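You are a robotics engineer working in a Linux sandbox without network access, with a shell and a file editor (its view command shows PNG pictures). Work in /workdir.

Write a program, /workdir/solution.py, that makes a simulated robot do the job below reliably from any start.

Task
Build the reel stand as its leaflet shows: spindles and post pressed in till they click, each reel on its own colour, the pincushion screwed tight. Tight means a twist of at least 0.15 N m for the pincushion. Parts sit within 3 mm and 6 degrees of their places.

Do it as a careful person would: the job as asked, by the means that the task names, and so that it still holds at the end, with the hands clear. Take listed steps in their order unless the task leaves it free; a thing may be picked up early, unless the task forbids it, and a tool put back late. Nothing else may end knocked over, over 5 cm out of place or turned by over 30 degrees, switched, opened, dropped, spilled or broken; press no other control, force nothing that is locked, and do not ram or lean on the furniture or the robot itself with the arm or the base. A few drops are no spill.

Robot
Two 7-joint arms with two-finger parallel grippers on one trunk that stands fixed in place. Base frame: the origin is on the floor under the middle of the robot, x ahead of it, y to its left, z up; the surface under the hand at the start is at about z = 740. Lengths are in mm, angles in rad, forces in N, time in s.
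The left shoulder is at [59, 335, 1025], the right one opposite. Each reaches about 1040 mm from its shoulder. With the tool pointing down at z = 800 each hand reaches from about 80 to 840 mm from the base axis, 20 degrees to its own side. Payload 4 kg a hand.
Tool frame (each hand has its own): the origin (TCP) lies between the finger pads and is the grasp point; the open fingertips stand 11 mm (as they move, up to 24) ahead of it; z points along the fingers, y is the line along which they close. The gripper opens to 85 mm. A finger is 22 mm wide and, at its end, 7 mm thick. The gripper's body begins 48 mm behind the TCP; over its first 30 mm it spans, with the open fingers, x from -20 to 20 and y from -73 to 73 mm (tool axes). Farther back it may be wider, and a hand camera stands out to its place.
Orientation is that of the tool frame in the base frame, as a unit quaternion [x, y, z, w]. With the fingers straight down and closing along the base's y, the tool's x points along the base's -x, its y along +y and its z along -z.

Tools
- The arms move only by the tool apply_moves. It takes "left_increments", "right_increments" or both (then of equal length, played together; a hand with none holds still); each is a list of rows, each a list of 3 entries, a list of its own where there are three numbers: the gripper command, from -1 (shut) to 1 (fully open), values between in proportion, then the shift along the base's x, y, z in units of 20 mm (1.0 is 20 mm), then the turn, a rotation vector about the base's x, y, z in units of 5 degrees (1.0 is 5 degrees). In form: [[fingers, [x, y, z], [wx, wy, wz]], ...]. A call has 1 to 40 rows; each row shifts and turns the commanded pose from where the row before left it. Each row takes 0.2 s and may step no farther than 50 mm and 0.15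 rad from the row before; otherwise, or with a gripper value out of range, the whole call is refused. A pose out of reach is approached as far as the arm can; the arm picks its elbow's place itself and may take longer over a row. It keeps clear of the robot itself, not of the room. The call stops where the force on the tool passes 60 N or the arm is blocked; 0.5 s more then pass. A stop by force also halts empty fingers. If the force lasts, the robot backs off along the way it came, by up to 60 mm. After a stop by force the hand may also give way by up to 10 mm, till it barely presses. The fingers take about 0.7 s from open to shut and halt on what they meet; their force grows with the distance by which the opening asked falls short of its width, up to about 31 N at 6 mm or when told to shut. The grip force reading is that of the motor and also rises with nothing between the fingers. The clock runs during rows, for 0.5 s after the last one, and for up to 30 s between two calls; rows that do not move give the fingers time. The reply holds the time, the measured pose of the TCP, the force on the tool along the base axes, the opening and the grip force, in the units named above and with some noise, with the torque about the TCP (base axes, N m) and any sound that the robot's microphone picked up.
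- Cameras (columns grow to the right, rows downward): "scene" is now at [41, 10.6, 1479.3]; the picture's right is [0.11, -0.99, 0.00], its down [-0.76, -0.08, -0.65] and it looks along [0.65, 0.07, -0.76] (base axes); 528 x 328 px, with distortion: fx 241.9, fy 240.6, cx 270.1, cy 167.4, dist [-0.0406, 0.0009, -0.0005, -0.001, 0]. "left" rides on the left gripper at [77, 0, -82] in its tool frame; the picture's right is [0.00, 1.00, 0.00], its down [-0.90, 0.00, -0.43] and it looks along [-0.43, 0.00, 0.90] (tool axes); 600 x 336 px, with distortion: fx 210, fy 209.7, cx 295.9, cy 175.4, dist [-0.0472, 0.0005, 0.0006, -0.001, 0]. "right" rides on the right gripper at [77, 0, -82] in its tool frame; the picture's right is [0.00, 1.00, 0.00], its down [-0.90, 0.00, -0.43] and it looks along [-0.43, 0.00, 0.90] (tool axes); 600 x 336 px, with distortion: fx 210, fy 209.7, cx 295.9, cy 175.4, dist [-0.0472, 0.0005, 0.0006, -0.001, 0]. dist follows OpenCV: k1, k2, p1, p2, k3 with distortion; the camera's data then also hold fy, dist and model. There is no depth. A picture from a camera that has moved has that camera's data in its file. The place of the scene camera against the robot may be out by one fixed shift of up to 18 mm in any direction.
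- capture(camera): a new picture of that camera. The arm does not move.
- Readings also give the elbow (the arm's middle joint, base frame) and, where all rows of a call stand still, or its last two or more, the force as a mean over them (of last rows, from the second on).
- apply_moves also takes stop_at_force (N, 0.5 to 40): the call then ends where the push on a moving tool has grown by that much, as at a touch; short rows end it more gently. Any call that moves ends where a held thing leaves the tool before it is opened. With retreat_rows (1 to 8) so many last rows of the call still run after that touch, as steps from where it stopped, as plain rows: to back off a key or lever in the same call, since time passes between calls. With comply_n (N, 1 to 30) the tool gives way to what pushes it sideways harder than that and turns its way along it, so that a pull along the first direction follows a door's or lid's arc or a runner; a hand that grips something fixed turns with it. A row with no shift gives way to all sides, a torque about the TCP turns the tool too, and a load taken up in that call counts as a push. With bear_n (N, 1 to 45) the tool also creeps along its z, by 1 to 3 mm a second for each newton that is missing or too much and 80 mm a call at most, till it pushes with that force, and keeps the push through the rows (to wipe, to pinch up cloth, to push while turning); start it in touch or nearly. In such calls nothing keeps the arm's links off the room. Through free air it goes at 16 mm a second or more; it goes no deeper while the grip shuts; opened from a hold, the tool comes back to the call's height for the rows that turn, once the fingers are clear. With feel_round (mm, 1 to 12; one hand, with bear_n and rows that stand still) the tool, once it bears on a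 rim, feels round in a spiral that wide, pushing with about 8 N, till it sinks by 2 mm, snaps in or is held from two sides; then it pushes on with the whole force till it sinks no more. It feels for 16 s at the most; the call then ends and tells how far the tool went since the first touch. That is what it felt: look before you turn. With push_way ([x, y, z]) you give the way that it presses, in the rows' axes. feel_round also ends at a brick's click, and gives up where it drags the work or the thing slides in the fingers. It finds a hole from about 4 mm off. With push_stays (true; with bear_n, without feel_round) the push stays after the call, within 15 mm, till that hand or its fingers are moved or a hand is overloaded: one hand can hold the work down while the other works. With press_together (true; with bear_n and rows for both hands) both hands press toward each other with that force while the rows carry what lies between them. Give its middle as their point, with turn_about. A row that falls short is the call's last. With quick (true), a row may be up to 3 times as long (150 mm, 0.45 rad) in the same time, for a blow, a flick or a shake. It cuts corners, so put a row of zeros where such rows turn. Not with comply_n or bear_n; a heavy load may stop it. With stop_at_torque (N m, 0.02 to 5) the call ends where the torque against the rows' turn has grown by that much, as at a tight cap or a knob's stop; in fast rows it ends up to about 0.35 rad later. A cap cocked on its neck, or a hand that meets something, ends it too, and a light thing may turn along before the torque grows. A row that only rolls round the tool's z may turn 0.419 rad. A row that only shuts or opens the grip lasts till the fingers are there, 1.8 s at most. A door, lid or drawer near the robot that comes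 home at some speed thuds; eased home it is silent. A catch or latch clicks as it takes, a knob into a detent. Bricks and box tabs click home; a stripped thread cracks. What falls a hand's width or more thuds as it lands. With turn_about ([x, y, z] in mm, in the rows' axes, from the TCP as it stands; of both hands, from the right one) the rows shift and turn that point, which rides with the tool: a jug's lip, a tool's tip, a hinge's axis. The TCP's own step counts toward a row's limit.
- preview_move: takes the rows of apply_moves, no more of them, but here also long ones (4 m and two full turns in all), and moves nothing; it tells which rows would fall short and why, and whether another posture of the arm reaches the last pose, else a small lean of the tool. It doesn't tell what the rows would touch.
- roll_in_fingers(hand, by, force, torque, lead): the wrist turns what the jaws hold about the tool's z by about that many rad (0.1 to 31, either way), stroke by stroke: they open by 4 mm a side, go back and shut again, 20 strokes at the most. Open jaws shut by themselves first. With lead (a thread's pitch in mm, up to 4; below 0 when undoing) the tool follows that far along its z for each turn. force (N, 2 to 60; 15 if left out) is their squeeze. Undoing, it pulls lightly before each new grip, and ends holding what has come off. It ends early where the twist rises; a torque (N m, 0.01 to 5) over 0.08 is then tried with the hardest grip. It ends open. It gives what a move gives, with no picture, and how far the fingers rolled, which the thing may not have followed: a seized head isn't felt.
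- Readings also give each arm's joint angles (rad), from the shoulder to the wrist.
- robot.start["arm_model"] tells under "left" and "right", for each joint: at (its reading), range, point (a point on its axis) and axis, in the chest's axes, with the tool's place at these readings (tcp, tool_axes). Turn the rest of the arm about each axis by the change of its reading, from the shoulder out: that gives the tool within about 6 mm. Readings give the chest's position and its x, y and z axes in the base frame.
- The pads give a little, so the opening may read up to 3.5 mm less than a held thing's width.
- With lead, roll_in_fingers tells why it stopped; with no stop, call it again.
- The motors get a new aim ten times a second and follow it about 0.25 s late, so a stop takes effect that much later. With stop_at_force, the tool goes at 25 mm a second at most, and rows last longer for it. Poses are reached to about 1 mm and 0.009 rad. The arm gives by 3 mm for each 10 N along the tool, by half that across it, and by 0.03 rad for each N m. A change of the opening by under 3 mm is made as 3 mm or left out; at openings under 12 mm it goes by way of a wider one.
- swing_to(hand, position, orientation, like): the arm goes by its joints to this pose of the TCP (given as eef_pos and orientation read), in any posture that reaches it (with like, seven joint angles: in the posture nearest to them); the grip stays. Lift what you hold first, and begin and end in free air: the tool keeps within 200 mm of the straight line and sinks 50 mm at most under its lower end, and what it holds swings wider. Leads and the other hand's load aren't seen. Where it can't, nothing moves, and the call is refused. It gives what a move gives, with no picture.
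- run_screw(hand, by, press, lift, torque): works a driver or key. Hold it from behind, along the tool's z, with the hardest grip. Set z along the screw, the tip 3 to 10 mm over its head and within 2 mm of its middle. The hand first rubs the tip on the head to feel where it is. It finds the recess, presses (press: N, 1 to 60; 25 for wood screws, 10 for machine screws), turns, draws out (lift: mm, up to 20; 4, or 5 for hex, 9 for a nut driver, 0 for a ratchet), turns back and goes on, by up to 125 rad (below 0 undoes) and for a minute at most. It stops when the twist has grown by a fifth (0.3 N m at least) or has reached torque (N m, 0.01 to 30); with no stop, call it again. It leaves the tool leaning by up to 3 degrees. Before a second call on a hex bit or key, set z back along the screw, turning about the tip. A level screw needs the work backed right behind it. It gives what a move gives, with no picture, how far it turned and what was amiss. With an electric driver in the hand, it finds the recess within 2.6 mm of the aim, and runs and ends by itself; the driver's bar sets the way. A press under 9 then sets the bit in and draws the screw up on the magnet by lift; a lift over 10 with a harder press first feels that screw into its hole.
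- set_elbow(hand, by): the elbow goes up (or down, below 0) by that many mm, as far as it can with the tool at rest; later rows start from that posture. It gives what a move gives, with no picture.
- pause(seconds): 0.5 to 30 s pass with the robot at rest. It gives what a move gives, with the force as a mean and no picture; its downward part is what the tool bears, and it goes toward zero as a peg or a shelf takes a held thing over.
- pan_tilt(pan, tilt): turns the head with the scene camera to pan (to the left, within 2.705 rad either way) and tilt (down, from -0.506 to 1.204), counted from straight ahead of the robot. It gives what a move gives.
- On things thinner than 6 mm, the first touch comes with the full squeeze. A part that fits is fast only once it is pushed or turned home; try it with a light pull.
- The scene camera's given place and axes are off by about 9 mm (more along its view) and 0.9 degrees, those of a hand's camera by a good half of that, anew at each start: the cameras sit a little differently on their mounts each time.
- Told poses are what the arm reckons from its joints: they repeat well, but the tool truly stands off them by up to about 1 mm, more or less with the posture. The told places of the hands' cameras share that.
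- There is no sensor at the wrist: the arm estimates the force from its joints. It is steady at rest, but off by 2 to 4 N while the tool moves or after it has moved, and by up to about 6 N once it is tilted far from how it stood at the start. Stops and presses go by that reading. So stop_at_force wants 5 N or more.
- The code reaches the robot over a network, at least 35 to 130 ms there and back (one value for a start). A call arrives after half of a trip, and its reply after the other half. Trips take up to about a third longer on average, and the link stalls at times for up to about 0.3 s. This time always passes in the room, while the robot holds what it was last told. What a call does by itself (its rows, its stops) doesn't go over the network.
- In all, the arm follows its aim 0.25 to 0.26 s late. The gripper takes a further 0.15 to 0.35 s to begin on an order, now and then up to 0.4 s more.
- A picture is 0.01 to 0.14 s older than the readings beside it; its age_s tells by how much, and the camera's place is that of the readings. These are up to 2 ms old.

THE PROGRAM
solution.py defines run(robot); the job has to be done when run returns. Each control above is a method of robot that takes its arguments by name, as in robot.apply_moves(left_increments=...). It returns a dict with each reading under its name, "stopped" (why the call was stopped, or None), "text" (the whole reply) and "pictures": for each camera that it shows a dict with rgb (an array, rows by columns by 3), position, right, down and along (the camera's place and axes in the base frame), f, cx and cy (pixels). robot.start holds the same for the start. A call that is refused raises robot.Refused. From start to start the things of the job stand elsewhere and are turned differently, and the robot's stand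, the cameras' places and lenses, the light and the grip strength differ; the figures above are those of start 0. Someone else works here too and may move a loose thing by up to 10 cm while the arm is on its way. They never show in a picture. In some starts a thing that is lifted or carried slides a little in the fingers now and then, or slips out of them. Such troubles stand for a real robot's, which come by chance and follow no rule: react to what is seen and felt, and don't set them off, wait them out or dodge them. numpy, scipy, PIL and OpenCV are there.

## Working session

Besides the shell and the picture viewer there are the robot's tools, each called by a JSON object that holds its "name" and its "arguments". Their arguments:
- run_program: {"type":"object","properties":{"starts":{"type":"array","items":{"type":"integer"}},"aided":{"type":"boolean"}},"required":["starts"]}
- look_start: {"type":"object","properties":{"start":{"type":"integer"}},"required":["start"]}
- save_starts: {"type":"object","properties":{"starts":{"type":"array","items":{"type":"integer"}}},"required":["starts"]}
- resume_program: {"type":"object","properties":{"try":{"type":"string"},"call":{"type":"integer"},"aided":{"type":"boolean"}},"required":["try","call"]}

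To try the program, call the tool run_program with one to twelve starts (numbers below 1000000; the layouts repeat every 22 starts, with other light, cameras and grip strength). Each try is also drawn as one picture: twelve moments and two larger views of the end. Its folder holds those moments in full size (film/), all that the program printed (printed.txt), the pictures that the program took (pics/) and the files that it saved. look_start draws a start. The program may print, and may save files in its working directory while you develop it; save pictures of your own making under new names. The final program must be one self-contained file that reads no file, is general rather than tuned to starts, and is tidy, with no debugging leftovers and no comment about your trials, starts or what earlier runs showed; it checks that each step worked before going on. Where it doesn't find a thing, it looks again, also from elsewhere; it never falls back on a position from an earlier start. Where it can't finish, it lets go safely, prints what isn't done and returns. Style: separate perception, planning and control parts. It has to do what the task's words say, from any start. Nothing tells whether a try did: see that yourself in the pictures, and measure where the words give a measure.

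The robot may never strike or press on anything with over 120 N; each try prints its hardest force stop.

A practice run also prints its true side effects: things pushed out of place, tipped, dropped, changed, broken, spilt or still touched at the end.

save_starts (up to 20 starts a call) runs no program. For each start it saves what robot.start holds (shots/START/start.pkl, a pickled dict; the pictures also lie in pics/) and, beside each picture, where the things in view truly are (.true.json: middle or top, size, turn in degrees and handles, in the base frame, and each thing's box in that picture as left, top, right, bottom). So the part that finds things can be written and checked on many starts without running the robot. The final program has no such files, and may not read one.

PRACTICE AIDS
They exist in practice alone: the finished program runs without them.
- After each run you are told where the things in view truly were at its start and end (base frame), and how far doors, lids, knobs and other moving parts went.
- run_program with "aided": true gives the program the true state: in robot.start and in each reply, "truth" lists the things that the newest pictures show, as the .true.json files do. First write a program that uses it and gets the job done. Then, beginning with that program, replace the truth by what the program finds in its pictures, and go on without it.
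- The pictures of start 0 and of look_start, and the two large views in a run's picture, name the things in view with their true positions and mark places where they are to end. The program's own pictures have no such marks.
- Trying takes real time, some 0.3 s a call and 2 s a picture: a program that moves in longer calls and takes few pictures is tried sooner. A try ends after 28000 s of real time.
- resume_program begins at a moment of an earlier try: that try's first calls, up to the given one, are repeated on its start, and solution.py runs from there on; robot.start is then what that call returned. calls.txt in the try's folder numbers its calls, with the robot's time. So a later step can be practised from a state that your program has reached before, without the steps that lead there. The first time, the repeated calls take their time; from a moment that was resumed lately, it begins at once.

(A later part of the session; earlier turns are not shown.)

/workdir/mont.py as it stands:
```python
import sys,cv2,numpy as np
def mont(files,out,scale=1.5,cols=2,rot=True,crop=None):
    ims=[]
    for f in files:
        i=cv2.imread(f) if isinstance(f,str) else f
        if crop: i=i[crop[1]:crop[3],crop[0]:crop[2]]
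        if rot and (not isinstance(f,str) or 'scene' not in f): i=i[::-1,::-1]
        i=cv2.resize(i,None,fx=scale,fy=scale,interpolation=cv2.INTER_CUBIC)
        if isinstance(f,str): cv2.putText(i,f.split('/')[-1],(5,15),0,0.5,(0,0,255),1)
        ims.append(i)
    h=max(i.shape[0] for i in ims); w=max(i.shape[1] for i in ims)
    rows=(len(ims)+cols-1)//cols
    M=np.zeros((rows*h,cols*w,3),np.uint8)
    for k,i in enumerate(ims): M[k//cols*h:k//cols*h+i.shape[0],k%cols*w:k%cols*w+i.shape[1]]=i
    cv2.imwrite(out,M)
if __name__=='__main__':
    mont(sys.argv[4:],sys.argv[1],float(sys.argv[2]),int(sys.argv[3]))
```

```bash
cd /workdir && cat src/d_parts.py
```

```text
# ======================================================================================
# Perception: the parts
# ======================================================================================

RACK_HOLES = np.outer(np.arange(6) - 2.5, [RACK_PITCH, 0, 0])
RACK_RIM = corners(1, RACK_TOP) * [122, 20, 1]
OUTLINES = {
    "base": [circle(21.3, BASE_TOP, "vivid", hole, 24) for hole in HOLES]
            + [circle(105, BASE_TOP, "dull", count=90)],
    "rack": [line(RACK_RIM[k - 1], RACK_RIM[k], "blue", 8 if k % 2 else 30) for k in range(4)],
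    "spindle": [circle(2.1, SPINDLE_LENGTH, "green", count=16)],
    "reel": [circle(18, REEL_HEIGHT), circle(5, REEL_HEIGHT, "dark", count=24)],
    "post": square(14, POST_SHOULDER) + square(8, POST_NECK - 1.5, count=5) + square(14, 0)
            + uprights(14, 0, POST_SHOULDER) + uprights(8, POST_SHOULDER, POST_NECK, 3)
            + [circle(3, POST_HEIGHT, count=12)],
    "disc": [circle(52, DISC_PLATE, count=48)] + square(8.5, DISC_HEIGHT, "dark", 5)
            + [circle(1.7, DISC_HEIGHT, "green", pin, 10) for pin in PINS],
    "bobbin": [circle(10.5, BOBBIN_HEIGHT), circle(3.2, BOBBIN_HEIGHT, "dark", count=18)],
    "cushion": [Dome(22.3, 17, CUSHION_RIM, "pink")],
}
FOOT_OUTLINES = {
    "spindle": [circle(4, 2, "brass", count=32)],
    "reel": [circle(18, 0, "wood")],
    "bobbin": [circle(10.5, 0, "light")],
}
SYMMETRY = {"base": 60, "rack": 180, "post": 90, "disc": 90}
SURE = 0.45


def lightness(rgb):
    return rgb.mean(-1)


def blueness(rgb):
    return rgb[..., 2].copy()


def greyness(rgb):
    return rgb.min(-1) / (rgb.max(-1) + 0.05)


def pinkness(rgb):
    return np.minimum(rgb[..., 0] - rgb[..., 1], 2 * (rgb[..., 2] - rgb[..., 1]))


def nearest_views(views, point, count, things=()):
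    """The views that show a point from closest by."""
    good = [view for view in views if view.shows(point + around(5, 5), things).mean() > 0.7]
    return sorted(good, key=lambda view: np.linalg.norm(view.camera.pos - point))[:count]


def settle(views, thing, reach, things=(), swing=0):
    """Fits a standing thing to the views, up to reach mm and swing degrees from its pose.

    Gives the pose and the share of the outline that was met.
    """
    edges, pose = OUTLINES[thing.kind], thing.pose
    others = [other for other in things if other is not thing]
    shifts, best = around(reach, 1.0 if reach < 7 or thing.kind == "spindle" else 1.5), -np.inf
    for angle in np.arange(-swing, swing + 1, 5.0) if thing.kind in SYMMETRY else [0.0]:
        tried = thing.pose.turned(turn(angle), thing.pose.pos)
        scores = edge_scores(views, edges, tried, shifts, others, thing.kind)
        if scores.max() > best:
            best, pose = scores.max(), tried.shifted(shifts[scores.argmax()])
    ways = play((3, 3, 0), (0, 0, 4 if thing.kind in SYMMETRY else 0))
    return fit(views, edges, pose, ways, 2.5, others, thing.kind)


def spot(views, kind):
    """Places on the table that look like a thing of that kind, with scores."""
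    chart = Chart(2.0)
    stands_out = partial(chart.standing_out, views)
    if kind == "reel":
        score = np.minimum(stands_out(REEL_HEIGHT, lightness, (7, 16), (0, 3.5), 0.3),
                           2 * stands_out(REEL_HEIGHT, blueness, (8, 16), (20, 26), 0.1))
    elif kind == "bobbin":
        score = np.minimum(stands_out(BOBBIN_HEIGHT, greyness, (4, 9), (14, 20), 0.3),
                           stands_out(BOBBIN_HEIGHT, lightness, (5, 9), (0, 2), 0.15))
    elif kind == "disc":
        score = np.minimum(stands_out(DISC_PLATE, vividness, (57, 66), (20, 48), 0.25),
                           stands_out(DISC_HEIGHT, lightness, (20, 48), (0, 7), 0.1))
    elif kind == "cushion":
        score = stands_out(CUSHION_RIM + 3, pinkness, (0, 20), (25, 32), 0.7)
    else:
        sides = np.mean([stands_out(z, blueness, (22, 30), (0, 10), 0.1) for z in (20, 50, 80)], 0)
        score = np.minimum(sides + 0.25, stands_out(POST_HEIGHT - 4, greyness, (0, 3), (7, 13), 0.2))
    return chart.peaks(score, 0.4, 1.6 * Thing(kind, upright(UP)).radius)


def find_things(views, kind, count, table, known):
    """Up to count things of a kind that stand on the table, clear of the known ones."""
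    found = []
    for place, score in spot(views, kind):
        thing = Thing(kind, upright(place))
        taken = any(other.distance(place + 8 * UP) < 0.6 * thing.radius for other in known)
        if table.bears(place) and not taken:
            near = nearest_views(views, thing.top, 3, known)
            thing.pose, met = settle(near, thing, 4, known, swing=45)
            if met > SURE:
                found.append((met * score, thing))
    return [thing for _, thing in sorted(found, key=lambda pair: -pair[0])[:count]]


def find_rack(views):
    """The block that holds the spindles, found by its row of holes, or None."""
    chart = Chart(2.0)
    holes = chart.standing_out(views, RACK_TOP, blueness, (8, 16), (0, 4), 0.25)
    pose = chart.pattern(holes, RACK_HOLES, range(-90, 90, 1), 0.45)
    if pose is None:
        return None
    rack = Thing("rack", pose)
    rack.pose, met = settle(nearest_views(views, rack.top, 3), rack, 4)
    return rack if met > SURE else None


def settle_spindle(view, spindle, reach):
    """The pose of a spindle in the rack, leaning in its hole as its top shows, and the share met."""
    standing = Thing("spindle", upright(spindle.pose.pos))
    pose, met = settle([view], standing, reach)
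    hole = standing.pose(10 * UP)
    return standing.pose.turned(tipping(pose(SPINDLE_LENGTH * UP) - hole), hole), met


def hue(rgb):
    red, green, blue = rgb
    return np.degrees(np.arctan2(np.sqrt(3) * (green - blue), 2 * red - green - blue))


def seen_hue(views, points, things):
    """The hue of the more vivid half of what the views show at these points."""
    rgb = np.vstack([view.sample(view.project(points))[view.shows(points, things)] for view in views])
    purity = 1 - greyness(rgb)
    return hue(np.median(rgb[purity >= np.median(purity)], 0)) if len(rgb) > 5 else np.nan


def ring_hues(views, base):
    return [seen_hue(views, hole + circle(14, BASE_TOP).points, []) for hole in base(HOLES)]


def name_reels(views, reels, hues, things):
    """Gives each reel the number of the ring of its colour; hues maps free rings to their hue."""
    thread = np.vstack([circle(18, z).points for z in (14, 20, 26, 32)])
    own = np.array([seen_hue(views, reel.pose(thread), things) for reel in reels])
    apart = np.nan_to_num(wrap(own[:, None] - np.array(list(hues.values()))), nan=0.0)
    for reel, ring in zip(*linear_sum_assignment(apart ** 2)):
        reels[reel].ring = list(hues)[ring]


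def align_with_tenon(views, base):
    """The base's pose, turned by whole ring steps so that its axes are those of the square tenon."""
    near = nearest_views(views, base(TENON_TOP * UP), 4)
    edges = square(7, TENON_TOP) + square(8, BASE_TOP)
    poses = [base.turned(turn(angle), base.pos) for angle in (0, 60, 120)]
    return max(poses, key=lambda pose: edge_scores(near, edges, pose, around(1), kind="base").max())


@dataclass
class Table:
    """The outline of the free table top, and how far ahead the cards at its back begin."""
    outline: np.ndarray
    back: float

    def bears(self, place):
        return cv2.pointPolygonTest(self.outline, (float(place[0]), float(place[1])), True) > 3

    def gap_to_cards(self, points):
        return self.back + 0.2 * (points[..., 2] - TABLE_Z) - points[..., 0]


def find_table(views, base):
    chart = Chart(3.0)
    wood = paper = seen = 0
    for view in views:
        rgb, valid = chart.lay(view, 0, view.rgb)
        shares = rgb / (rgb[..., :1] + 1e-3)
        wood = wood + valid * (abs(shares - WOOD / WOOD[0]).max(-1) < 0.1)
        paper = paper + valid * (greyness(rgb) > 0.65)
        seen = seen + valid
    wood, paper = (ndimage.binary_opening(a > 0.5 * seen, np.ones((4, 4))) for a in (wood, paper))
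    patches = ndimage.label(ndimage.binary_closing(wood, np.ones((3, 3))))[0]
    near = np.hypot(chart.xs[:, None] - base.pos[0], chart.ys - base.pos[1]) < 200
    rows, columns = np.nonzero(np.isin(patches, np.unique(patches[near & wood])) & wood)
    outline = cv2.convexHull(np.stack([chart.xs[rows], chart.ys[columns]], -1).astype(np.float32))
    cards = paper & (chart.xs[:, None] > base.pos[0] + 90) & (abs(chart.ys - base.pos[1]) < 330)
    back = chart.xs[cards.sum(1) > 15]
    return Table(outline, back.min() if len(back) else np.inf)


def stand_outline(view, base, mounted):
    """The edges of the base and of the parts on it, in the base's frame."""
    edges = list(OUTLINES["base"])
    for part in mounted:
        local, eye = base.pose.inv() * part.pose, part.pose.inv()(view.camera.pos)
        for edge in (edge.seen_from(eye) for edge in OUTLINES[part.kind]):
            edges.append(replace(edge, points=local(edge.points), tangents=local.rot.apply(edge.tangents)))
    return edges


def fit_stand(view, base, mounted, others, turns=(0,)):
    """The pose of the base by its own outline and those of the parts on it, and the share met.

    It may have turned by about one of the turns.
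    """
    edges, fits = stand_outline(view, base, mounted), []
    for angle in turns:
        stand = [replace(part, pose=part.pose.turned(turn(angle), base.pose.pos)) for part in [base] + mounted]
        fits.append(fit([view], edges, stand[0].pose, play((3, 3, 1), (0, 0, 3)), 5, stand + others))
        if fits[-1][1] > 0.7:
            break
    return max(fits, key=lambda found: found[1])


def fit_held(view, kind, hold):
    """How a held thing sits in the fingers: its pose in the tool frame and the share met.

    It may have slid between the pads or swung about the line on which they close.
    """
    edges = OUTLINES[kind] + FOOT_OUTLINES.get(kind, [])
    pivot, level = view.tool(PAD_MIDDLE), turn(view.tool.yaw)
    slides = np.array([(x, 0, z) for x in np.arange(-4, 4.5) for z in np.arange(-14, 3.0)])
    best = -np.inf
    for swing in np.arange(-10, 11, 2.0):
        swung = (view.tool * hold).turned(Rotation.from_rotvec(level.apply([0, np.radians(swing), 0])), pivot)
        scores = edge_scores([view], edges, swung, level.apply(slides), kind=kind)
        scores -= 0.05 * np.linalg.norm(slides / [1.5, 1, 5], axis=1) + 0.02 * abs(swing)
        if scores.max() > best:
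            best, pose = scores.max(), swung.shifted(level.apply(slides[scores.argmax()]))
    pose, met = fit([view], edges, pose, play((0.7, 0.5, 0.7), (0.5, 1, 0.3), level), 2, kind=kind, pivot=pivot)
    return view.tool.inv() * pose, met
```

```bash
cd /workdir && cat src/e_plan.py src/f_arm.py
```

```text
# ======================================================================================
# Planning
# ======================================================================================

PITCHES = (15, 20, 25, 30, 35, 40, 45)


@dataclass(frozen=True)
class Grip:
    """How a kind of thing is taken: width, room for each finger and the best lean of the hand.

    The thing's axis crosses the pads at depth along the tool, and their lowest corner stays
    at one of the heights above the thing's foot.
    """
    width: float
    room: float
    pitch: float
    depth: float
    heights: tuple


GRIPS = {
    "spindle": Grip(8, 9, 25, 5.5, (26,)),
    "reel": Grip(36, 6, 22, 7, (12, 28)),
    "post": Grip(28, 9, 20, 5.5, (56,)),
    "disc": Grip(28, 5, 20, 22, (DISC_PLATE + 2,)),
    "bobbin": Grip(21, 5, 15, 22, (2,)),
    "cushion": Grip(44, 5, 20, 16, (5,)),
}


def hand_turn(yaw, pitch):
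    """The hand leaning by pitch toward yaw, with its camera on the upper side."""
    return turn(yaw) * Rotation.from_euler("y", -pitch, degrees=True) * Rotation.from_quat([1, 0, 0, 0])


def nominal_hold(kind, pitch, height):
    """The pose in the tool frame of a thing that is gripped as planned."""
    rot = hand_turn(0, pitch)
    crossing = rot.apply([0, 0, GRIPS[kind].depth])
    corner = rot.apply([-11, 0, 24])
    return Pose(np.array([-crossing[0], 0, height - corner[2]]), rot).inv()


def centred_hold(tool, pose, pads):
    """The pose in the tool frame of a thing once the fingers have shut on it, pads mm up its axis."""
    local = tool.inv() * pose
    axis = local.rot.apply(UP)
    rot = hand_turn(0, np.degrees(np.arctan2(axis[0], -axis[2]))).inv()
    return Pose(local(pads * UP) * [1, 0, 1] - rot.apply(pads * UP), rot)


@dataclass(frozen=True)
class Reach:
    """What an arm can reach, by the distance of its wrist from its shoulder."""
    shoulder: np.ndarray
    span: float
    hand: float

    def margin(self, tool):
        away = np.linalg.norm(tool([0, 0, -self.hand]) - self.shoulder)
        return min(self.span - 15 - away, away - 255)

    def bearing(self, place):
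        return np.degrees(np.arctan2(place[1] - self.shoulder[1], place[0] - self.shoulder[0]))


def clearance(tool, opening, things, table):
    """The least gap between the hand and the things or the cards."""
    points = tool(hand_points(opening))
    near = [thing for thing in things if np.linalg.norm(thing.pose.pos[:2] - tool.pos[:2]) < 260]
    return min([table.gap_to_cards(points).min()] + [thing.distance(points).min() for thing in near])


def best_stance(reach, kind, pose, hold, things, table, lift, sweep=0):
    """The cost and yaw of the best way to stand over a thing at pose, holding it as hold.

    The hand has to reach lift mm higher too, and to turn by sweep either way.
    """
    bearing = reach.bearing(pose.pos)
    if kind in SYMMETRY:
        offsets = wrap(pose.yaw - bearing + np.arange(4) * 90.0)
    else:
        offsets = np.arange(-100, 101, 10.0)
    opening = GRIPS[kind].width + 2 * GRIPS[kind].room
    best = np.inf, bearing
    for offset in sorted(offsets[abs(offsets) < 105], key=abs):
        cost = (offset / 45) ** 2
        if cost >= best[0]:
            break
        tools = [upright(pose.pos, bearing + offset + way) * hold.inv() for way in {-sweep, sweep}]
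        margin = min(reach.margin(tool.shifted(up * UP)) for tool in tools for up in (0, lift))
        if margin > 0:
            gap = min(clearance(tool, opening, things, table) for tool in tools)
            cost += (max(0, 30 - margin) / 20) ** 2 + (max(0, 7 - gap) / 1.5) ** 2
            best = min(best, (cost, bearing + offset))
    return best


@dataclass(frozen=True)
class Transfer:
    """Which arm takes a thing, how it holds it, and the thing's yaw to the hand when taken."""
    cost: float
    side: str
    hold: Pose
    yaw: float


def plan_transfer(reaches, thing, seat, things, table, sweep):
    """The best way to bring a thing to its seat with one lean of the hand, or None."""
    grip, others = GRIPS[thing.kind], [other for other in things if other is not thing]
    plans = []
    for (side, reach), pitch, height in product(reaches.items(), PITCHES, grip.heights):
        hold = nominal_hold(thing.kind, pitch, height)
        take, yaw = best_stance(reach, thing.kind, thing.pose, hold, others, table, 140)
        if np.isfinite(take):
            put, _ = best_stance(reach, thing.kind, seat, hold, others, table, 80, sweep)
            across = max(0, -thing.pose.pos[1] * np.sign(reach.shoulder[1])) / 60
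            cost = take + put + across + ((pitch - grip.pitch) / 8) ** 2 + 2 * (height > grip.heights[0])
            plans.append(Transfer(cost, side, hold, yaw))
    return min((plan for plan in plans if np.isfinite(plan.cost)), key=lambda p: p.cost, default=None)


def safe_height(start, goal, hang, things):
    """The tool's height at which all that hangs from it passes over the things on the way."""
    way = np.linspace(start[:2], goal[:2], 12)
    tops = [thing.top[2] for thing in things
            if np.linalg.norm(way - thing.pose.pos[:2], axis=1).min() < thing.radius + 110]
    return max(tops + [TABLE_Z + 20]) + 16 + hang


def viewpoint(target, yaw, pitch, distance):
    """The tool's pose at which its camera looks at a target from that far."""
    rot = hand_turn(yaw, pitch)
    return Pose(target - rot.apply(CAMERA_PLACE + distance * CAMERA_AXIS + [15, 0, 0]), rot)


# ======================================================================================
# Control: one arm
# ======================================================================================

POSTURE = [0.0, 0.5, 0.0, 1.8, 0.0, 0.45, 0.0]
TOUCH = 6.0


class Trouble(Exception):
    """A step didn't go as planned."""


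class Arm:
    def __init__(self, robot, side):
        self.robot, self.side = robot, side
        self.sign = 1 if side == "left" else -1
        self.mount = np.zeros(6)
        self.fingers = 1.0
        self.held = None
        self.parked = False
        self.clicks = 0
        self.read(robot.start)
        self.aim = self.pose
        model = robot.start["arm_model"][side]
        joints = np.array(model["point"], float)
        shoulder = robot.start["chest position"] + joints[1] @ np.array(robot.start["chest axes"])
        links = np.linalg.norm(np.diff([*joints[1:6:2], model["tcp"]], axis=0), axis=1)
        self.reach = Reach(shoulder, links[0] + links[1], links[2])

    def read(self, reply):
        self.pose = Pose(np.array(reply[f"{self.side}_eef_pos"], float),
                         Rotation.from_quat(reply[f"{self.side}_orientation"]))
        self.opening = float(np.clip(reply[f"{self.side}_gripper_width"], 0, 85))
        self.force = np.array(reply[f"{self.side}_ft_force"], float)
        self.stopped = reply["stopped"]
        self.fell_short = "out of reach" in reply["text"]
        self.clicks += any(sound in str(reply.get("heard")) for sound in ("snap", "click"))

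    def look(self):
        picture = self.robot.capture(camera=self.side)["pictures"][self.side]
        return View(picture, self.pose, self.opening, self.mount)

    def follow(self, poses, **options):
        """Goes through the poses, one row each, and makes sure that a held thing came along.

        Rows count from the commanded pose, which lies off the measured one while the arm presses.
        """
        rows = [[self.fingers, ((b.pos - a.pos) / 20).tolist(),
                 (np.degrees((b.rot * a.rot.inv()).as_rotvec()) / 5).tolist()]
                for a, b in zip([self.aim] + poses, poses)]
        for first in range(0, len(rows), 40):
            self.read(self.robot.apply_moves(**{f"{self.side}_increments": rows[first:first + 40]},
                                             **options))
            if self.stopped or self.fell_short:
                break
        pressing = not (self.stopped or self.fell_short) and self.off(poses[-1]) > 1.8
        self.aim, self.parked = poses[-1] if pressing else self.pose, False
        if self.held and not self.holds(self.held.kind):
            raise Trouble(f"the {self.held.kind} has left the fingers")

    def holds(self, kind):
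        return abs(self.opening - GRIPS[kind].width) < 4

    def line_to(self, goal, pace):
        shift, swing = goal.pos - self.pose.pos, (goal.rot * self.pose.rot.inv()).as_rotvec()
        count = int(np.ceil(max(np.linalg.norm(shift) / pace, np.linalg.norm(swing) / 0.12, 1)))
        return [Pose(self.pose.pos + part * shift, Rotation.from_rotvec(part * swing) * self.pose.rot)
                for part in np.arange(1, count + 1) / count]

    def off(self, goal):
        """How far the tool is from a pose, counting a degree as a millimetre."""
        return max(np.linalg.norm(goal.pos - self.pose.pos),
                   np.degrees((goal.rot * self.pose.rot.inv()).magnitude()))

    def move(self, goal, pace=40.0, within=3.0):
        """Goes straight to a pose through free air."""
        for _ in range(3):
            if self.off(goal) < min(within, 1.0):
                break
            self.follow(self.line_to(goal, pace))
            if self.stopped:
                raise Trouble(f"the {self.side} arm was stopped: {self.stopped}")
            if self.off(goal) < within:
                break
        if self.off(goal) > 3.0:
            raise Trouble(f"the {self.side} arm fell short by {self.off(goal):.0f} mm")

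    def swing(self, goal):
        """Goes to a pose by the joints, which also gives the arm its usual posture."""
        self.read(self.robot.swing_to(hand=self.side, position=goal.pos.tolist(),
                                      orientation=goal.rot.as_quat().tolist(), like=POSTURE))
        self.aim, self.parked = self.pose, False

    def feel_to(self, goal, pace, force=TOUCH):
        """Goes straight toward a pose till the push grows by force, and eases off there."""
        self.follow(self.line_to(goal, pace), stop_at_force=force)
        self.ease()

    def ease(self):
        if self.aim is not self.pose:
            self.follow([self.pose])

    def wiggle(self, radius):
        """Bears down lightly and goes once round a small circle, so that a part slips off a rim."""
        down = self.pose.shifted(-4.5 * UP)
        ways = heading(self.pose.yaw + np.arange(180, 571, 30.0))
        self.follow([down] + [down.shifted(radius * way) for way in ways] + [down])
        self.ease()

    def is_held_down(self):
        """Tries with a light pull whether the held thing is fast."""
        start = self.pose
        self.follow([start.shifted(2.5 * UP), start.shifted(5 * UP)])
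        fast = self.pose.pos[2] - start.pos[2] < 2.8
        self.follow([start])
        return fast

    def rise(self, height, pace=30.0):
        """Goes straight up to that height, or as near to it as the arm reaches."""
        for up in np.arange(height - self.pose.pos[2], 1, -10):
            if self.reach.margin(self.pose.shifted(up * UP)) > -10:
                self.move(self.pose.shifted(up * UP), pace)
                break

    def set_opening(self, opening):
        self.held = None
        self.fingers = float(np.clip(opening / 42.5 - 1, -1, 1))
        self.follow([self.pose])
```

```bash
cd /workdir && cat src/g_job.py
```

```text
# ======================================================================================
# Control: the job
# ======================================================================================

STOCK = {"disc": 1, "cushion": 1, "reel": 6, "bobbin": 4, "post": 1}
ENGAGED = {"spindle": BASE_TOP - HOLE_FLOOR, "reel": HOLE_FLOOR + SPINDLE_LENGTH - BASE_TOP,
           "post": TENON_TOP - BASE_TOP, "disc": POST_NECK - POST_SHOULDER,
           "bobbin": DISC_HEIGHT - DISC_PLATE, "cushion": 6.0}
PUSH_FITS = ("spindle", "post")
CUSHION_SEAT = 140.3
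THREAD_LEAD = 1.25
TWIST = 24.0
SWEEP = 1.5 * TWIST
NUDGES = [(0, 0), (0, 0), (-3, 0), (3, 0)]


@dataclass
class Slot:
    """A place on the stand for a kind of thing, given relative to the thing that carries it."""
    kind: str
    carrier: Thing
    offset: np.ndarray
    ring: int = -1

    @property
    def seat(self):
        return upright(self.carrier.pose(self.offset), self.carrier.pose.yaw)


class Builder:
    def __init__(self, robot):
        self.robot = robot
        self.arms = {side: Arm(robot, side) for side in ("left", "right")}
        self.arm = self.arms["left"]
        self.base = self.rack = self.table = self.hues = None
        self.loose, self.mounted = [], []

    @property
    def things(self):
        return [thing for thing in [self.base, self.rack] + self.loose + self.mounted if thing]

    # ---- getting about -----------------------------------------------------------------

    def hang(self, arm, tool=None):
        """How far the fingers and what they hold reach below the tool's origin."""
        tool = tool or arm.pose
        below = tool.pos[2] - tool(hand_points(0))[:, 2].min()
        return max(below, tool.pos[2] - (tool * arm.held.pose).pos[2] + 4) if arm.held else below

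    def travel(self, arm, goal):
        """Goes up, across over everything on the way, and down to the goal."""
        hang = max(self.hang(arm), self.hang(arm, goal))
        height = safe_height(arm.pose.pos, goal.pos, hang, self.things)
        arm.rise(height)
        over = goal.shifted(max(0, height - goal.pos[2]) * UP)
        try:
            arm.move(over)
        except Trouble:
            if arm.stopped or (arm.held and not arm.holds(arm.held.kind)):
                raise
            arm.move(arm.pose.shifted(self.inward(arm, 60) + 70 * UP))
            arm.swing(over.shifted(self.inward(arm, 60) + 70 * UP))
            arm.move(over)
        arm.move(goal, pace=25)

    @staticmethod
    def inward(arm, distance):
        return -distance * heading(arm.reach.bearing(arm.pose.pos))

    def park(self, arm):
        if not arm.parked:
            self.travel(arm, Pose(np.array([540, arm.sign * 440, TABLE_Z + 250]), hand_turn(0, 15)))
            arm.parked = True

    def use(self, side):
        """Gives one arm the room, with the other out of its way."""
        self.park(self.arms["right" if side == "left" else "left"])
        self.arm = self.arms[side]
        return self.arm

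    # ---- looking round -----------------------------------------------------------------

    def sweep_views(self, arm, shift=0.0):
        """Pictures of the arm's half of the table from three places."""
        views = []
        for x, y, yaw in ((610, 350, 0), (710, 320, 0), (640, 160, -15)):
            self.travel(arm, Pose(np.array([x - abs(shift), arm.sign * y + shift, TABLE_Z + 245]),
                                  hand_turn(arm.sign * yaw, 25)))
            views.append(arm.look())
        return views

    def base_views(self, arm, base, yaws):
        views = []
        for yaw in yaws:
            bearing = arm.reach.bearing(base.pos)
            self.travel(arm, viewpoint(base(BASE_TOP * UP), bearing + yaw, 30, 290))
            views.append(arm.look())
        return views

    def calibrated_views(self, arm):
        """Sets the mount of the arm's camera; gives the views taken for that and the base's pose."""
        views = []
        for shift, yaws in ((0, (-35, 35)), (-70, (-20, 20)), (70, (-50, 0))):
            views += self.sweep_views(arm, shift)
            base = spot_base(views)
            if base is not None:
                views += self.base_views(arm, base, yaws)
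                arm.mount, base, error = calibrate(views, base)
                if error < 0.3:
                    return views, base
        raise Trouble(f"the {arm.side} camera doesn't find the base")

    def survey(self):
        for arm in self.arms.values():
            arm.swing(Pose(np.array([610, arm.sign * 350, TABLE_Z + 245]), hand_turn(0, 25)))
        views = []
        for side in ("right", "left"):
            self.arm = self.arms[side]
            own, base = self.calibrated_views(self.arm)
            views += own
            if side == "right":
                self.park(self.arm)
        self.base = Thing("base", align_with_tenon(views, base))
        self.table = find_table(views, self.base.pose)
        self.hues = ring_hues(views, self.base.pose)
        self.take_stock(views)

    def take_stock(self, views):
        """Finds all that is still to be mounted."""
        self.rack = find_rack(views) or self.rack
        self.loose = []
        if self.rack and not self.count("spindle") == 6:
            feet = self.rack.pose(RACK_HOLES + RACK_FLOOR * UP)
            spindles = [Thing("spindle", upright(foot)) for foot in feet]
            ranked = sorted(spindles, key=lambda s: -settle(nearest_views(views, s.top, 4), s, 6)[1])
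            self.loose += ranked[:6 - self.count("spindle")]
        for kind, count in STOCK.items():
            if count > self.count(kind):
                self.loose += find_things(views, kind, count - self.count(kind), self.table, self.things)
        filled = {part.ring for part in self.mounted if part.kind == "reel"}
        reels = [thing for thing in self.loose if thing.kind == "reel"]
        if reels:
            free = {ring: hue for ring, hue in enumerate(self.hues) if ring not in filled}
            name_reels(views, reels, free, self.things)

    def count(self, kind):
        return sum(part.kind == kind for part in self.mounted)

    def look_again(self, shift):
        """Looks over the whole table anew, for things that aren't where they were."""
        views = []
        for side in sorted(self.arms, key=lambda side: side == self.arm.side):
            views += self.sweep_views(self.use(side), shift)
        self.take_stock(views)

    def track_stand(self, view, turns=(0,)):
        """Brings the poses of the base and of all on it up to date."""
        held = [Thing(self.arm.held.kind, view.tool * self.arm.held.pose)] if self.arm.held else []
        pose, met = fit_stand(view, self.base, self.mounted, self.loose + held, turns)
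        if met < SURE:
            raise Trouble("the stand isn't where it was")
        self.move_stand(pose)

    def move_stand(self, pose):
        change = pose * self.base.pose.inv()
        for thing in [self.base] + self.mounted:
            thing.pose = change * thing.pose

    # ---- taking a thing ----------------------------------------------------------------

    def confirm(self, arm, thing, reach):
        """Measures a thing from close by, and tells how far it stands from where it was thought."""
        view, before = arm.look(), thing.top
        if thing.kind == "spindle":
            pose, met = settle_spindle(view, thing, reach)
        else:
            pose, met = settle([view], thing, reach, self.things)
        if met < (0.3 if thing.kind == "post" else SURE):
            raise Trouble(f"the {thing.kind} isn't where it was")
        thing.pose = pose
        return np.linalg.norm(thing.top - before)

    def take(self, thing, slot):
        grip = GRIPS[thing.kind]
        reaches = {side: arm.reach for side, arm in self.arms.items()}
        plan = plan_transfer(reaches, thing, slot.seat, self.things, self.table,
                             SWEEP if thing.kind == "cushion" else 0)
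        if plan is None:
            raise Trouble(f"no arm reaches the {thing.kind}")
        arm = self.use(plan.side)
        pads = (plan.hold.inv())(PAD_MIDDLE)[2]

        def grasp():
            yaw = plan.yaw + (wrap(thing.pose.yaw - plan.yaw, 90) if thing.kind in SYMMETRY else 0)
            return upright(thing.pose(pads * UP) - pads * UP, yaw) * plan.hold.inv()

        above = max(thing.top[2] + 14 - (grasp().pos[2] - self.hang(arm, grasp())), 30) * UP
        arm.fingers = (grip.width + 2 * grip.room) / 42.5 - 1
        self.travel(arm, grasp().shifted(above))
        self.confirm(arm, thing, 9)
        arm.move(grasp().shifted(above), within=1.0)
        if arm.feel_to(grasp(), 5) and arm.off(grasp()) > 2.5 and arm.feel_to(grasp(), 3):
            raise Trouble(f"the fingers met something beside the {thing.kind}")
        if self.confirm(arm, thing, 4) > 3:
            raise Trouble(f"the {thing.kind} has moved")
        arm.move(grasp(), within=0.8)
        arm.set_opening(0)
        if not arm.holds(thing.kind):
            raise Trouble(f"the fingers missed the {thing.kind}")
        self.loose.remove(thing)
        arm.held = replace(thing, pose=centred_hold(arm.pose, thing.pose, pads))
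        arm.taken_at = arm.pose
        arm.rise(arm.pose.pos[2] + 26, pace=9)
        return arm

    # ---- putting it on the stand -------------------------------------------------------

    def aim(self, arm, slot, yaw, nudge):
        """Looks at the held thing and its seat from just above; gives the tool's seated pose."""
        part = arm.held

        def seated():
            turned = wrap(slot.seat.yaw - yaw, 90) if part.kind in SYMMETRY else 0
            return upright(slot.seat.pos, yaw + turned) * part.pose.inv()

        lift = ENGAGED[part.kind] + (26 if part.kind == "disc" else 14)
        back = -16 * heading(yaw) if part.kind == "spindle" else 0
        self.travel(arm, seated().shifted(lift * UP + back))
        view = arm.look()
        hold, met = fit_held(view, part.kind, part.pose)
        if met > 0.3:
            part.pose = hold
        self.track_stand(view)
        if part.kind == "bobbin":
            pose, met = settle([view], slot.carrier, 2, self.things + [Thing("bobbin", view.tool * part.pose)])
            if met > SURE:
                slot.carrier.pose = pose
        return seated().shifted(turn(yaw).apply([*nudge, 0]))

    def start_on_seat(self, arm, slot, yaw):
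        """Brings the held thing onto its peg or into its hole; gives the tool's seated pose."""
        depth = ENGAGED[slot.kind]
        inside = depth + 2.5 if slot.kind == "cushion" else depth - 6
        for nudge in NUDGES:
            seated = self.aim(arm, slot, yaw, nudge)
            arm.move(seated.shifted((depth + (18 if slot.kind == "disc" else 5)) * UP), pace=10, within=1.2)
            touched = arm.feel_to(seated.shifted((depth - 9) * UP), 1.5)
            entered = arm.feel_round() if touched else slot.kind != "cushion"
            if entered and arm.pose.pos[2] - seated.pos[2] < inside:
                return seated.shifted((arm.pose.pos - seated.pos) * [touched, touched, 0])
            arm.rise(seated.pos[2] + depth + 10, pace=10)
        raise Trouble(f"the {slot.kind} doesn't go onto its seat")

    def press_home(self, arm, seated):
        """Presses a push fit in till it clicks; tells whether it did."""
        for force in (16, 22):
            start, travel = arm.pose, arm.pose.pos[2] - seated.pos[2] + force / 1.1
            if not arm.feel_to(start.shifted(-travel * UP), 2, force):
                clicked = arm.clicked
                arm.follow([arm.pose.shifted((travel - start.pos[2] + arm.pose.pos[2]) * UP)])
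                return clicked
            if arm.clicked:
                return True
        return False

    def press_on_top(self, arm, part):
        """Presses a push fit home with shut fingers; tells whether it clicked."""
        yaw = arm.reach.bearing(part.top)
        tools = [Pose(part.top, hand_turn(yaw, pitch)).shifted(hand_turn(yaw, pitch).apply([lead, 0, -24]))
                 for pitch, lead in ((0, 0), (5, 4), (10, 7), (15, 8), (20, 8), (25, 8))]
        tool = next((tool for tool in tools if arm.reach.margin(tool.shifted(20 * UP)) > 0), tools[-1])
        arm.set_opening(0)
        self.travel(arm, tool.shifted(12 * UP))
        clicked = False
        for force in (28, 45):
            if not clicked:
                arm.feel_to(tool.shifted(-force * UP), 2, force)
                clicked = arm.clicked
        arm.rise(part.top[2] + self.hang(arm) + 35, pace=15)
        arm.set_opening(60)
        return clicked

    @staticmethod
    def slide_home(arm, seated):
        if arm.pose.pos[2] - seated.pos[2] > 1.5:
            if arm.feel_to(seated.shifted(-0.5 * UP), 4) and arm.pose.pos[2] - seated.pos[2] > 3:
                arm.feel_round()

    def screw_home(self, arm, yaw):
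        """Turns the cushion down its thread, stroke by stroke; tells whether it came tight.

        The base's friction on the table holds about twice the twist that is asked, so the cushion
        is tight once the base turns along. Each stroke is split, with a look after each part.
        """
        part = arm.held
        start, turned, stalls = (arm.pose * part.pose).pos, 0.0, 0

        def tool(angle, push):
            sunk = min(turned / 360 * THREAD_LEAD, ENGAGED["cushion"])
            return upright(start - (sunk + push) * UP, yaw - angle) * part.pose.inv()

        while turned < 8 * 360:
            for angle in np.arange(3) * TWIST:
                hand, base = arm.pose.yaw, self.base.pose.yaw
                arm.follow([tool(angle + step, 3) for step in np.linspace(0, TWIST, 6)[1:]],
                           stop_at_torque=0.6)
                turned += wrap(hand - arm.pose.yaw)
                stalls = stalls + 1 if arm.stopped else 0
                self.track_stand(arm.look(), -np.arange(0, TWIST + 1, 4))
                if wrap(base - self.base.pose.yaw) > 4 or stalls == 3:
                    print("screwed", round(turned), round(wrap(base - self.base.pose.yaw), 1), stalls)
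                    return turned > 2.5 * 360
                if arm.stopped:
                    break
            arm.set_opening(GRIPS[part.kind].width + 9)
            arm.follow([tool(angle, 0) for angle in np.linspace(wrap(yaw - arm.pose.yaw), 0, 13)[1:]])
            arm.move(tool(0, 0), within=1.2)
            arm.set_opening(0)
            if not arm.holds(part.kind):
                raise Trouble("the cushion has come off the post")
            arm.held = part
        return False

    def sits(self, arm, part):
        """Looks whether a part is where it was left, and measures it."""
        for yaw in (None, -25, 25):
            if yaw is not None:
                self.travel(arm, viewpoint(part.top, arm.reach.bearing(part.top) + yaw, 25, 170))
            view = arm.look()
            self.track_stand(view)
            pose, met = settle([view], part, 3, self.things)
            if met > SURE and np.linalg.norm(pose.pos - part.pose.pos) < 2.5:
                part.pose = pose
                return True
            print("doubt", part.kind, np.round(pose.pos - part.pose.pos, 1), round(met, 2))
        return False

    def put(self, arm, slot):
        part = arm.held
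        sweep = SWEEP if part.kind == "cushion" else 0
        _, yaw = best_stance(arm.reach, part.kind, slot.seat, part.pose, self.things, self.table, 60, sweep)
        seated = self.start_on_seat(arm, slot, yaw + sweep)
        home = True
        if part.kind in PUSH_FITS:
            home = arm.clicked or self.press_home(arm, seated)
        elif part.kind == "cushion":
            home = self.screw_home(arm, yaw + sweep)
        else:
            self.slide_home(arm, seated)
        arm.set_opening(GRIPS[part.kind].width + 2 * GRIPS[part.kind].room)
        part.pose = upright(slot.seat.pos, (seated * part.pose).yaw)
        self.mounted.append(part)
        arm.rise(part.top[2] + self.hang(arm) + 35, pace=15)
        if not self.sits(arm, part):
            self.mounted.remove(part)
            raise Trouble(f"the {part.kind} isn't on its seat")
        if not home and part.kind in PUSH_FITS:
            print("pressing on top of the", part.kind)
            home = self.press_on_top(arm, part)
        if not home:
            print(f"the {part.kind} isn't home")
        return part

    def fill(self, slot):
        for attempt in range(4):
            fitting = [thing for thing in self.loose if thing.kind == slot.kind
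                       and (slot.kind != "reel" or thing.ring == slot.ring)]
            try:
                if not fitting:
                    raise Trouble(f"no {slot.kind} is in sight")
                return self.put(self.take(min(fitting, key=lambda thing: thing.pose.pos[0]), slot), slot)
            except Trouble as trouble:
                print(len(self.robot.log), trouble)
                arm = self.arm
                if arm.held and arm.holds(arm.held.kind):
                    self.travel(arm, arm.taken_at.shifted(26 * UP))
                    arm.feel_to(arm.taken_at, 2)
                arm.set_opening(GRIPS[slot.kind].width + 2 * GRIPS[slot.kind].room)
                self.look_again((0, -60, 60, 0)[attempt])
        print(f"gave up on {slot.kind}")

    def build(self):
        self.survey()
        far_first = np.argsort(-self.base.pose(HOLES)[:, 0])
        spindles = {k: self.fill(Slot("spindle", self.base, HOLES[k] + HOLE_FLOOR * UP)) for k in far_first}
        for k in far_first:
            if spindles[k]:
                self.fill(Slot("reel", spindles[k], (BASE_TOP - HOLE_FLOOR) * UP, k))
        post = self.fill(Slot("post", self.base, BASE_TOP * UP))
        disc = post and self.fill(Slot("disc", post, POST_SHOULDER * UP))
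        if disc:
            for k in np.argsort(-disc.pose(PINS)[:, 0]):
                self.fill(Slot("bobbin", disc, PINS[k] + DISC_PLATE * UP))
            self.fill(Slot("cushion", post, (CUSHION_SEAT - BASE_TOP) * UP))
        for arm in self.arms.values():
            self.park(arm)


def run(robot):
    Builder(robot).build()
```

View /workdir/start0/pics/000_scene.png

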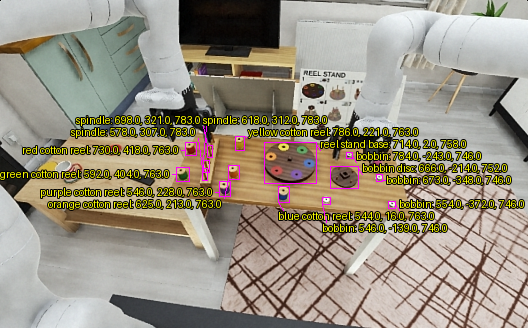

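```bash
cd /workdir && ls runs && cat rec.py lg.py replay.py dev.py && ls v | head -50 && nproc && free -g
```

```text
003_start0
004_start0
005_start0
006_start0
007_start0
008_start0
009_start0
010_start0
011_start0
012_start1
012_start2
012_start3
012_start4
012_start5
012_start6
013_start0
013_start1
013_start2
013_start3
014_start3
015_start3
016_start0
016_start1
016_start4
016_start5
016_start6
016_start7
016_start8
016_start9
017_start8
018_start8
019_start8


# ---- development recorder ----
import pickle as _pk, traceback as _tb, sys as _sys
_run = run
class _Rec:
    def __init__(s, r):
        s._r = r; s.start = r.start; s.Refused = r.Refused; s.log = [('start', {}, dict(r.start), '')]
    def __getattr__(s, name):
        def call(**kw):
            where = '>'.join(f.name for f in _tb.extract_stack()[:-1] if f.name not in ('run', 'build', '<module>') and 'solution' in f.filename)
            try: rep = getattr(s._r, name)(**kw)
            except s.Refused as e:
                s.log.append((name, kw, {'refused': str(e)}, where)); raise
            s.log.append((name, kw, dict(rep), where)); return rep
        return call
def run(robot):
    r = _Rec(robot)
    try: _run(r)
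    except Exception: print(_tb.format_exc()[-700:])
    finally:
        for e in r.log:
            if 'pictures' in e[2]:
                e[2]['pictures'] = {c: {**p, 'rgb': cv2.imencode('.png', np.ascontiguousarray(p['rgb']))[1]} for c, p in e[2]['pictures'].items()}
        _pk.dump(r.log, open('log.pkl', 'wb'))
import pickle,sys,numpy as np,re
np.set_printoptions(suppress=True,precision=1,linewidth=200)
from scipy.spatial.transform import Rotation
def load(d): return pickle.load(open(f'/workdir/runs/{d}/log.pkl','rb'))
def line(i,e):
    n,kw,r,w=e
    w=w.replace('>follow','').replace('fill>','')
    if 'refused' in r: return f"{i} {n} REFUSED {r['refused'][:200]} {w}"
    if n=='capture': return f"{i} capture {kw['camera']} {w}"
    side='left' if ('left_increments' in kw or kw.get('hand')=='left') else 'right'
    rows=kw.get(side+'_increments')
    opt={k:v for k,v in kw.items() if k.startswith('stop') or k in('bear_n','feel_round')}
    R=Rotation.from_quat(r[side+'_orientation']); z=R.apply([0,0,1]); x=R.apply([1,0,0])
    a=lambda k:','.join(f'{v:.1f}' for v in r[side+k])
    return f"{i} t{r['t']:.0f} {side[0]} {'' if rows else n}{len(rows) if rows else ''} {list(opt.values()) or ''} p{a('_eef_pos')} y{np.degrees(np.arctan2(x[1],x[0])):.0f} F{a('_ft_force')} w{r[side+'_gripper_width']} {'STOP' if r['stopped'] else ''} {r.get('heard','')} {w}"
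if __name__=='__main__':
    L=load(sys.argv[1]); a,b=(int(x) for x in sys.argv[2:4]) if len(sys.argv)>3 else (1,len(L))
    pat=sys.argv[4] if len(sys.argv)>4 else ''
    for i in range(a,min(b,len(L))):
        s=line(i,L[i])
        if re.search(pat,s): print(s)
"""Replays a recorded try against the solution.py that was run (or the current one)."""
import importlib.util,cv2,sys,pickle
from lg import load
class End(BaseException): pass
class Fake:
    class Refused(Exception): pass
    def __init__(s,log,until=None):
        s.log=log; s.i=0; s.start=s.dec(log[0][2]); s.until=until or len(log)
    def dec(s,r):
        r=dict(r)
        if 'pictures' in r: r['pictures']={c:{**p,'rgb':cv2.imdecode(p['rgb'],1)} for c,p in r['pictures'].items()}
        return r
    def __getattr__(s,name):
        def call(**kw):
            s.i+=1
            if s.i>=s.until: raise End()
            n,k,r,w=s.log[s.i]
            if n!=name: print('MISMATCH',s.i,n,name); raise End()
            if 'refused' in r: raise s.Refused(r['refused'])
            return s.dec(r)
        return call
def module(d):
    sp=importlib.util.spec_from_file_location('sol',f'/workdir/runs/{d}/solution.py'); m=importlib.util.module_from_spec(sp); sys.modules['sol']=m; sp.loader.exec_module(m); return m
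def states(d,quiet=True):
    """Replays, and gives for each capture: the view and a snapshot of the things."""
    import os,io,contextlib
    f=f'/workdir/runs/{d}/states.pkl'
    if os.path.exists(f): return pickle.load(open(f,'rb'))
    m=module(d); fake=Fake(load(d)); out={}
    b=m.Builder(fake); look=m.Arm.look
    P=lambda p:(p.pos.copy(),p.rot.as_quat())
    T=lambda t:t and (t.kind,P(t.pose),t.ring)
    def spy(arm,*a,**k):
        v=look(arm,*a,**k)
        out[fake.i]=dict(side=arm.side,tool=P(arm.pose),opening=arm.opening,mount=arm.mount.copy(),held=T(arm.held),base=T(b.base),rack=T(b.rack),loose=[T(t) for t in b.loose],mounted=[T(t) for t in b.mounted],where=fake.log[fake.i][3],table=b.table and (b.table.outline,b.table.back),hues=b.hues)
        return v
    m.Arm.look=spy
    with contextlib.redirect_stdout(io.StringIO()):
        try: b.build()
        except End: pass
        except Exception as e: print('EXC',e,file=sys.stderr)
    last={s['side']:s['mount'] for s in out.values()}
    for s in out.values():
        if not s['mount'].any(): s['mount']=last[s['side']]
    if fake.i<len(fake.log)-1: print('replayed only',fake.i,len(fake.log))
    pickle.dump(out,open(f,'wb')); return out
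if __name__=='__main__':
    for d in sys.argv[1:]: print(d,len(states(d)))
import pickle,cv2,sys,glob,time
for f in sorted(glob.glob('/workdir/src/[a-z]_*.py')): exec(compile(open(f).read(),f,'exec'))
from mont import mont
np.set_printoptions(suppress=True,precision=2,linewidth=170)
def mk(p,mount=np.zeros(6)):
    p={'tag':'','width':85,**p}
    v=View(p,Pose(np.array(p['tcp'],float),Rotation.from_quat(p['quat'])),p['width'],mount); v.tag=p['tag']; v.truth=p.get('truth'); v.cam=p['cam']; return v
def draw(v,items,k=4,half=None,centre=None,gamma=0.8,text=''):
    """items: list of (edges,pose,things)"""
    pts=[]
    for edges,pose,things in items:
        e=in_sight(v,edges,pose,things)
        if e: pts.append(v.project(pose(np.vstack([x.points for x in e]))))
    pts=np.vstack(pts) if pts else np.zeros((0,2))
    if centre is None: centre=(pts.min(0)+pts.max(0))/2 if len(pts) else np.array([300,170])
    if half is None: half=200//k
    o=np.round(centre-half).astype(int)
    pad=cv2.copyMakeBorder(v.rgb,400,400,400,400,cv2.BORDER_CONSTANT)
    o=np.clip(o,-400,[600,336])
    im=pad[o[1]+400:o[1]+400+2*half,o[0]+400:o[0]+400+2*half]
    im=(255*np.clip(im,0,1)**gamma).astype(np.uint8)[:,:,::-1]
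    im=cv2.resize(im,None,fx=k,fy=k,interpolation=cv2.INTER_CUBIC)
    for q in (pts-o+0.5)*k-0.5: cv2.circle(im,tuple(np.round(q).astype(int).tolist()),1,(255,255,0),-1)
    cv2.putText(im,text,(3,12),0,0.45,(0,0,255),1)
    return im

import replay as _rp, lg as _lg
from types import SimpleNamespace as _NS
_logs={}
def state(d,i):
    if d not in _logs: _logs[d]=(_lg.load(d),_rp.states(d))
    L,S=_logs[d]; s=S[i]
    P=lambda p:Pose(p[0].copy(),Rotation.from_quat(p[1]))
    T=lambda t:t and Thing(t[0],P(t[1]),t[2])
    p=L[i][2]['pictures'][s['side']]
    v=View({**p,'rgb':cv2.imdecode(p['rgb'],1)},P(s['tool']),s['opening'],s['mount'])
    n=_NS(v=v,held=T(s['held']),base=T(s['base']),rack=T(s['rack']),loose=[T(t) for t in s['loose']],mounted=[T(t) for t in s['mounted']],where=s['where'],i=i,side=s['side'],table=s['table'] and Table(*s['table']),hues=s['hues'])
    n.things=[t for t in [n.base,n.rack]+n.loose+n.mounted if t]
    return n
def caps(d,pat=''):
    import re
    return [i for i,s in _rp.states(d).items() if re.search(pat,s['where'])]
a.png
b.png
sc0.png
sc1.png
sc2.png
sc3.png
2
               total        used        free      shared  buff/cache   available
Mem:               3           0           3           0           0           3
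Swap:              0           0           0
```

```bash
cd /workdir && cat t13.py | head -40; cat mont.py; python lg.py 016_start4 28 60
```

```text
from dev import *
import json
L=lg_.load('013_start3') if 0 else __import__('lg').load('013_start3')
class R: start=L[0][2]
A={s:Arm(R,s) for s in('left','right')}
print(A['left'].reach)
for st in range(22):
    tr=json.load(open(glob.glob(f'shots/{st}/pics/*scene.true.json')[0]))
    things=tr if isinstance(tr,list) else tr.get('things',tr)
    b=[t for t in things if 'base' in t.get('name','')][0]; p=np.array([v for k,v in b.items() if k.startswith('mid') or k.startswith('cen') or k.startswith('pos')][0],float)
    print(st,p[:2],[round(max(a.reach.margin(Pose(np.array([p[0],p[1],z]),hand_turn(a.reach.bearing(p),pit))) for a in A.values())+15) for z,pit in((895,0),(925,0),(895,5),(895,10))],end=' | ')
import sys,cv2,numpy as np
def mont(files,out,scale=1.5,cols=2,rot=True,crop=None):
    ims=[]
    for f in files:
        i=cv2.imread(f) if isinstance(f,str) else f
        if crop: i=i[crop[1]:crop[3],crop[0]:crop[2]]
        if rot and (not isinstance(f,str) or 'scene' not in f): i=i[::-1,::-1]
        i=cv2.resize(i,None,fx=scale,fy=scale,interpolation=cv2.INTER_CUBIC)
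        if isinstance(f,str): cv2.putText(i,f.split('/')[-1],(5,15),0,0.5,(0,0,255),1)
        ims.append(i)
    h=max(i.shape[0] for i in ims); w=max(i.shape[1] for i in ims)
    rows=(len(ims)+cols-1)//cols
    M=np.zeros((rows*h,cols*w,3),np.uint8)
    for k,i in enumerate(ims): M[k//cols*h:k//cols*h+i.shape[0],k%cols*w:k%cols*w+i.shape[1]]=i
    cv2.imwrite(out,M)
if __name__=='__main__':
    mont(sys.argv[4:],sys.argv[1],float(sys.argv[2]),int(sys.argv[3]))
28 capture left take>confirm>look
29 t58 l 1  p581.4,263.7,861.4 y-7 F-1.8,1.4,-0.3 w26.0   take>move
30 t61 l 13 [6.0] p581.6,265.0,797.3 y-7 F-1.6,-0.2,-0.6 w26.0   take>feel_to
31 capture left take>confirm>look
32 t62 l 1  p580.7,265.3,797.8 y-8 F-1.9,0.8,-0.6 w26.0   take>move
33 t63 l 1  p581.4,264.4,798.5 y-7 F-1.5,1.9,-1.5 w26.0   take>move
34 t64 l 1  p581.4,264.5,798.6 y-7 F-1.5,2.1,-1.4 w7.6   take>set_opening
35 t65 l 3  p580.9,263.6,824.6 y-7 F-0.7,0.9,-1.8 w7.6   take>rise>move
36 t67 l 3  p581.1,262.9,892.5 y-7 F-3.2,-0.2,-3.9 w7.6   put>start_on_seat>aim>travel>rise>move
37 t70 l 11  p779.0,-126.0,893.7 y-33 F-1.7,0.0,-1.6 w7.6   put>start_on_seat>aim>travel>move
38 t71 l 3  p779.7,-126.2,828.3 y-32 F-0.6,-0.1,0.0 w7.6   put>start_on_seat>aim>travel>move
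39 capture left put>start_on_seat>aim>look
40 t73 l 2  p793.1,-134.1,822.1 y-33 F-2.8,-0.1,-0.5 w7.6   put>start_on_seat>move
41 t75 l 10 [6.0] p792.9,-135.0,812.3 y-32 F-3.8,2.5,3.3 w7.6   put>start_on_seat>feel_to
42 t76 l 2  p793.0,-135.4,822.0 y-32 F-1.7,0.3,-1.3 w7.6   put>start_on_seat>rise>move
43 t77 l 1  p793.1,-135.4,829.6 y-32 F0.2,-1.7,-3.1 w7.6   put>start_on_seat>rise>move
44 t79 l 4  p792.8,-134.2,946.0 y-33 F-2.4,0.7,0.2 w7.6   put>start_on_seat>aim>travel>rise>move
45 t80 l 1  p780.4,-125.5,945.6 y-32 F-0.6,-1.0,-0.3 w7.6   put>start_on_seat>aim>travel>move
46 t81 l 5  p779.7,-127.2,831.7 y-32 F0.4,0.4,0.7 w7.6   put>start_on_seat>aim>travel>move
47 capture left put>start_on_seat>aim>look
48 t82 l 2  p791.9,-134.5,822.5 y-33 F-1.9,1.7,-0.1 w7.6   put>start_on_seat>move
49 t83 l 1  p793.6,-133.7,822.3 y-33 F-1.5,-0.4,-0.6 w7.6   put>start_on_seat>move
50 t86 l 10 [6.0] p793.0,-134.7,812.2 y-32 F-1.8,0.5,3.3 w7.6   put>start_on_seat>feel_to
51 t87 l 2  p793.1,-135.4,825.1 y-33 F0.4,0.0,-1.4 w7.6   put>start_on_seat>rise>move
52 t88 l 5  p792.4,-135.3,945.9 y-33 F-0.4,-2.3,-2.7 w7.6   put>start_on_seat>aim>travel>rise>move
53 t89 l 1  p780.5,-125.2,945.5 y-33 F0.0,-0.5,0.3 w7.6   put>start_on_seat>aim>travel>move
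54 t91 l 5  p779.5,-126.4,832.2 y-33 F0.4,0.3,-2.5 w7.6   put>start_on_seat>aim>travel>move
55 capture left put>start_on_seat>aim>look
56 t93 l 2  p790.0,-132.7,822.0 y-33 F-0.2,-0.5,-1.8 w7.6   put>start_on_seat>move
57 t95 l 10 [6.0] p791.6,-133.4,808.3 y-33 F0.1,-1.9,-0.6 w7.6   put>start_on_seat>feel_to
58 t98 l 10 [16] p791.7,-132.8,801.3 y-32 F-4.8,3.5,12.7 w7.6   put>press_home>feel_to
59 t98 l 1  p791.5,-132.6,801.5 y-32 F-0.3,0.3,2.2 w7.6   put>press_home
```

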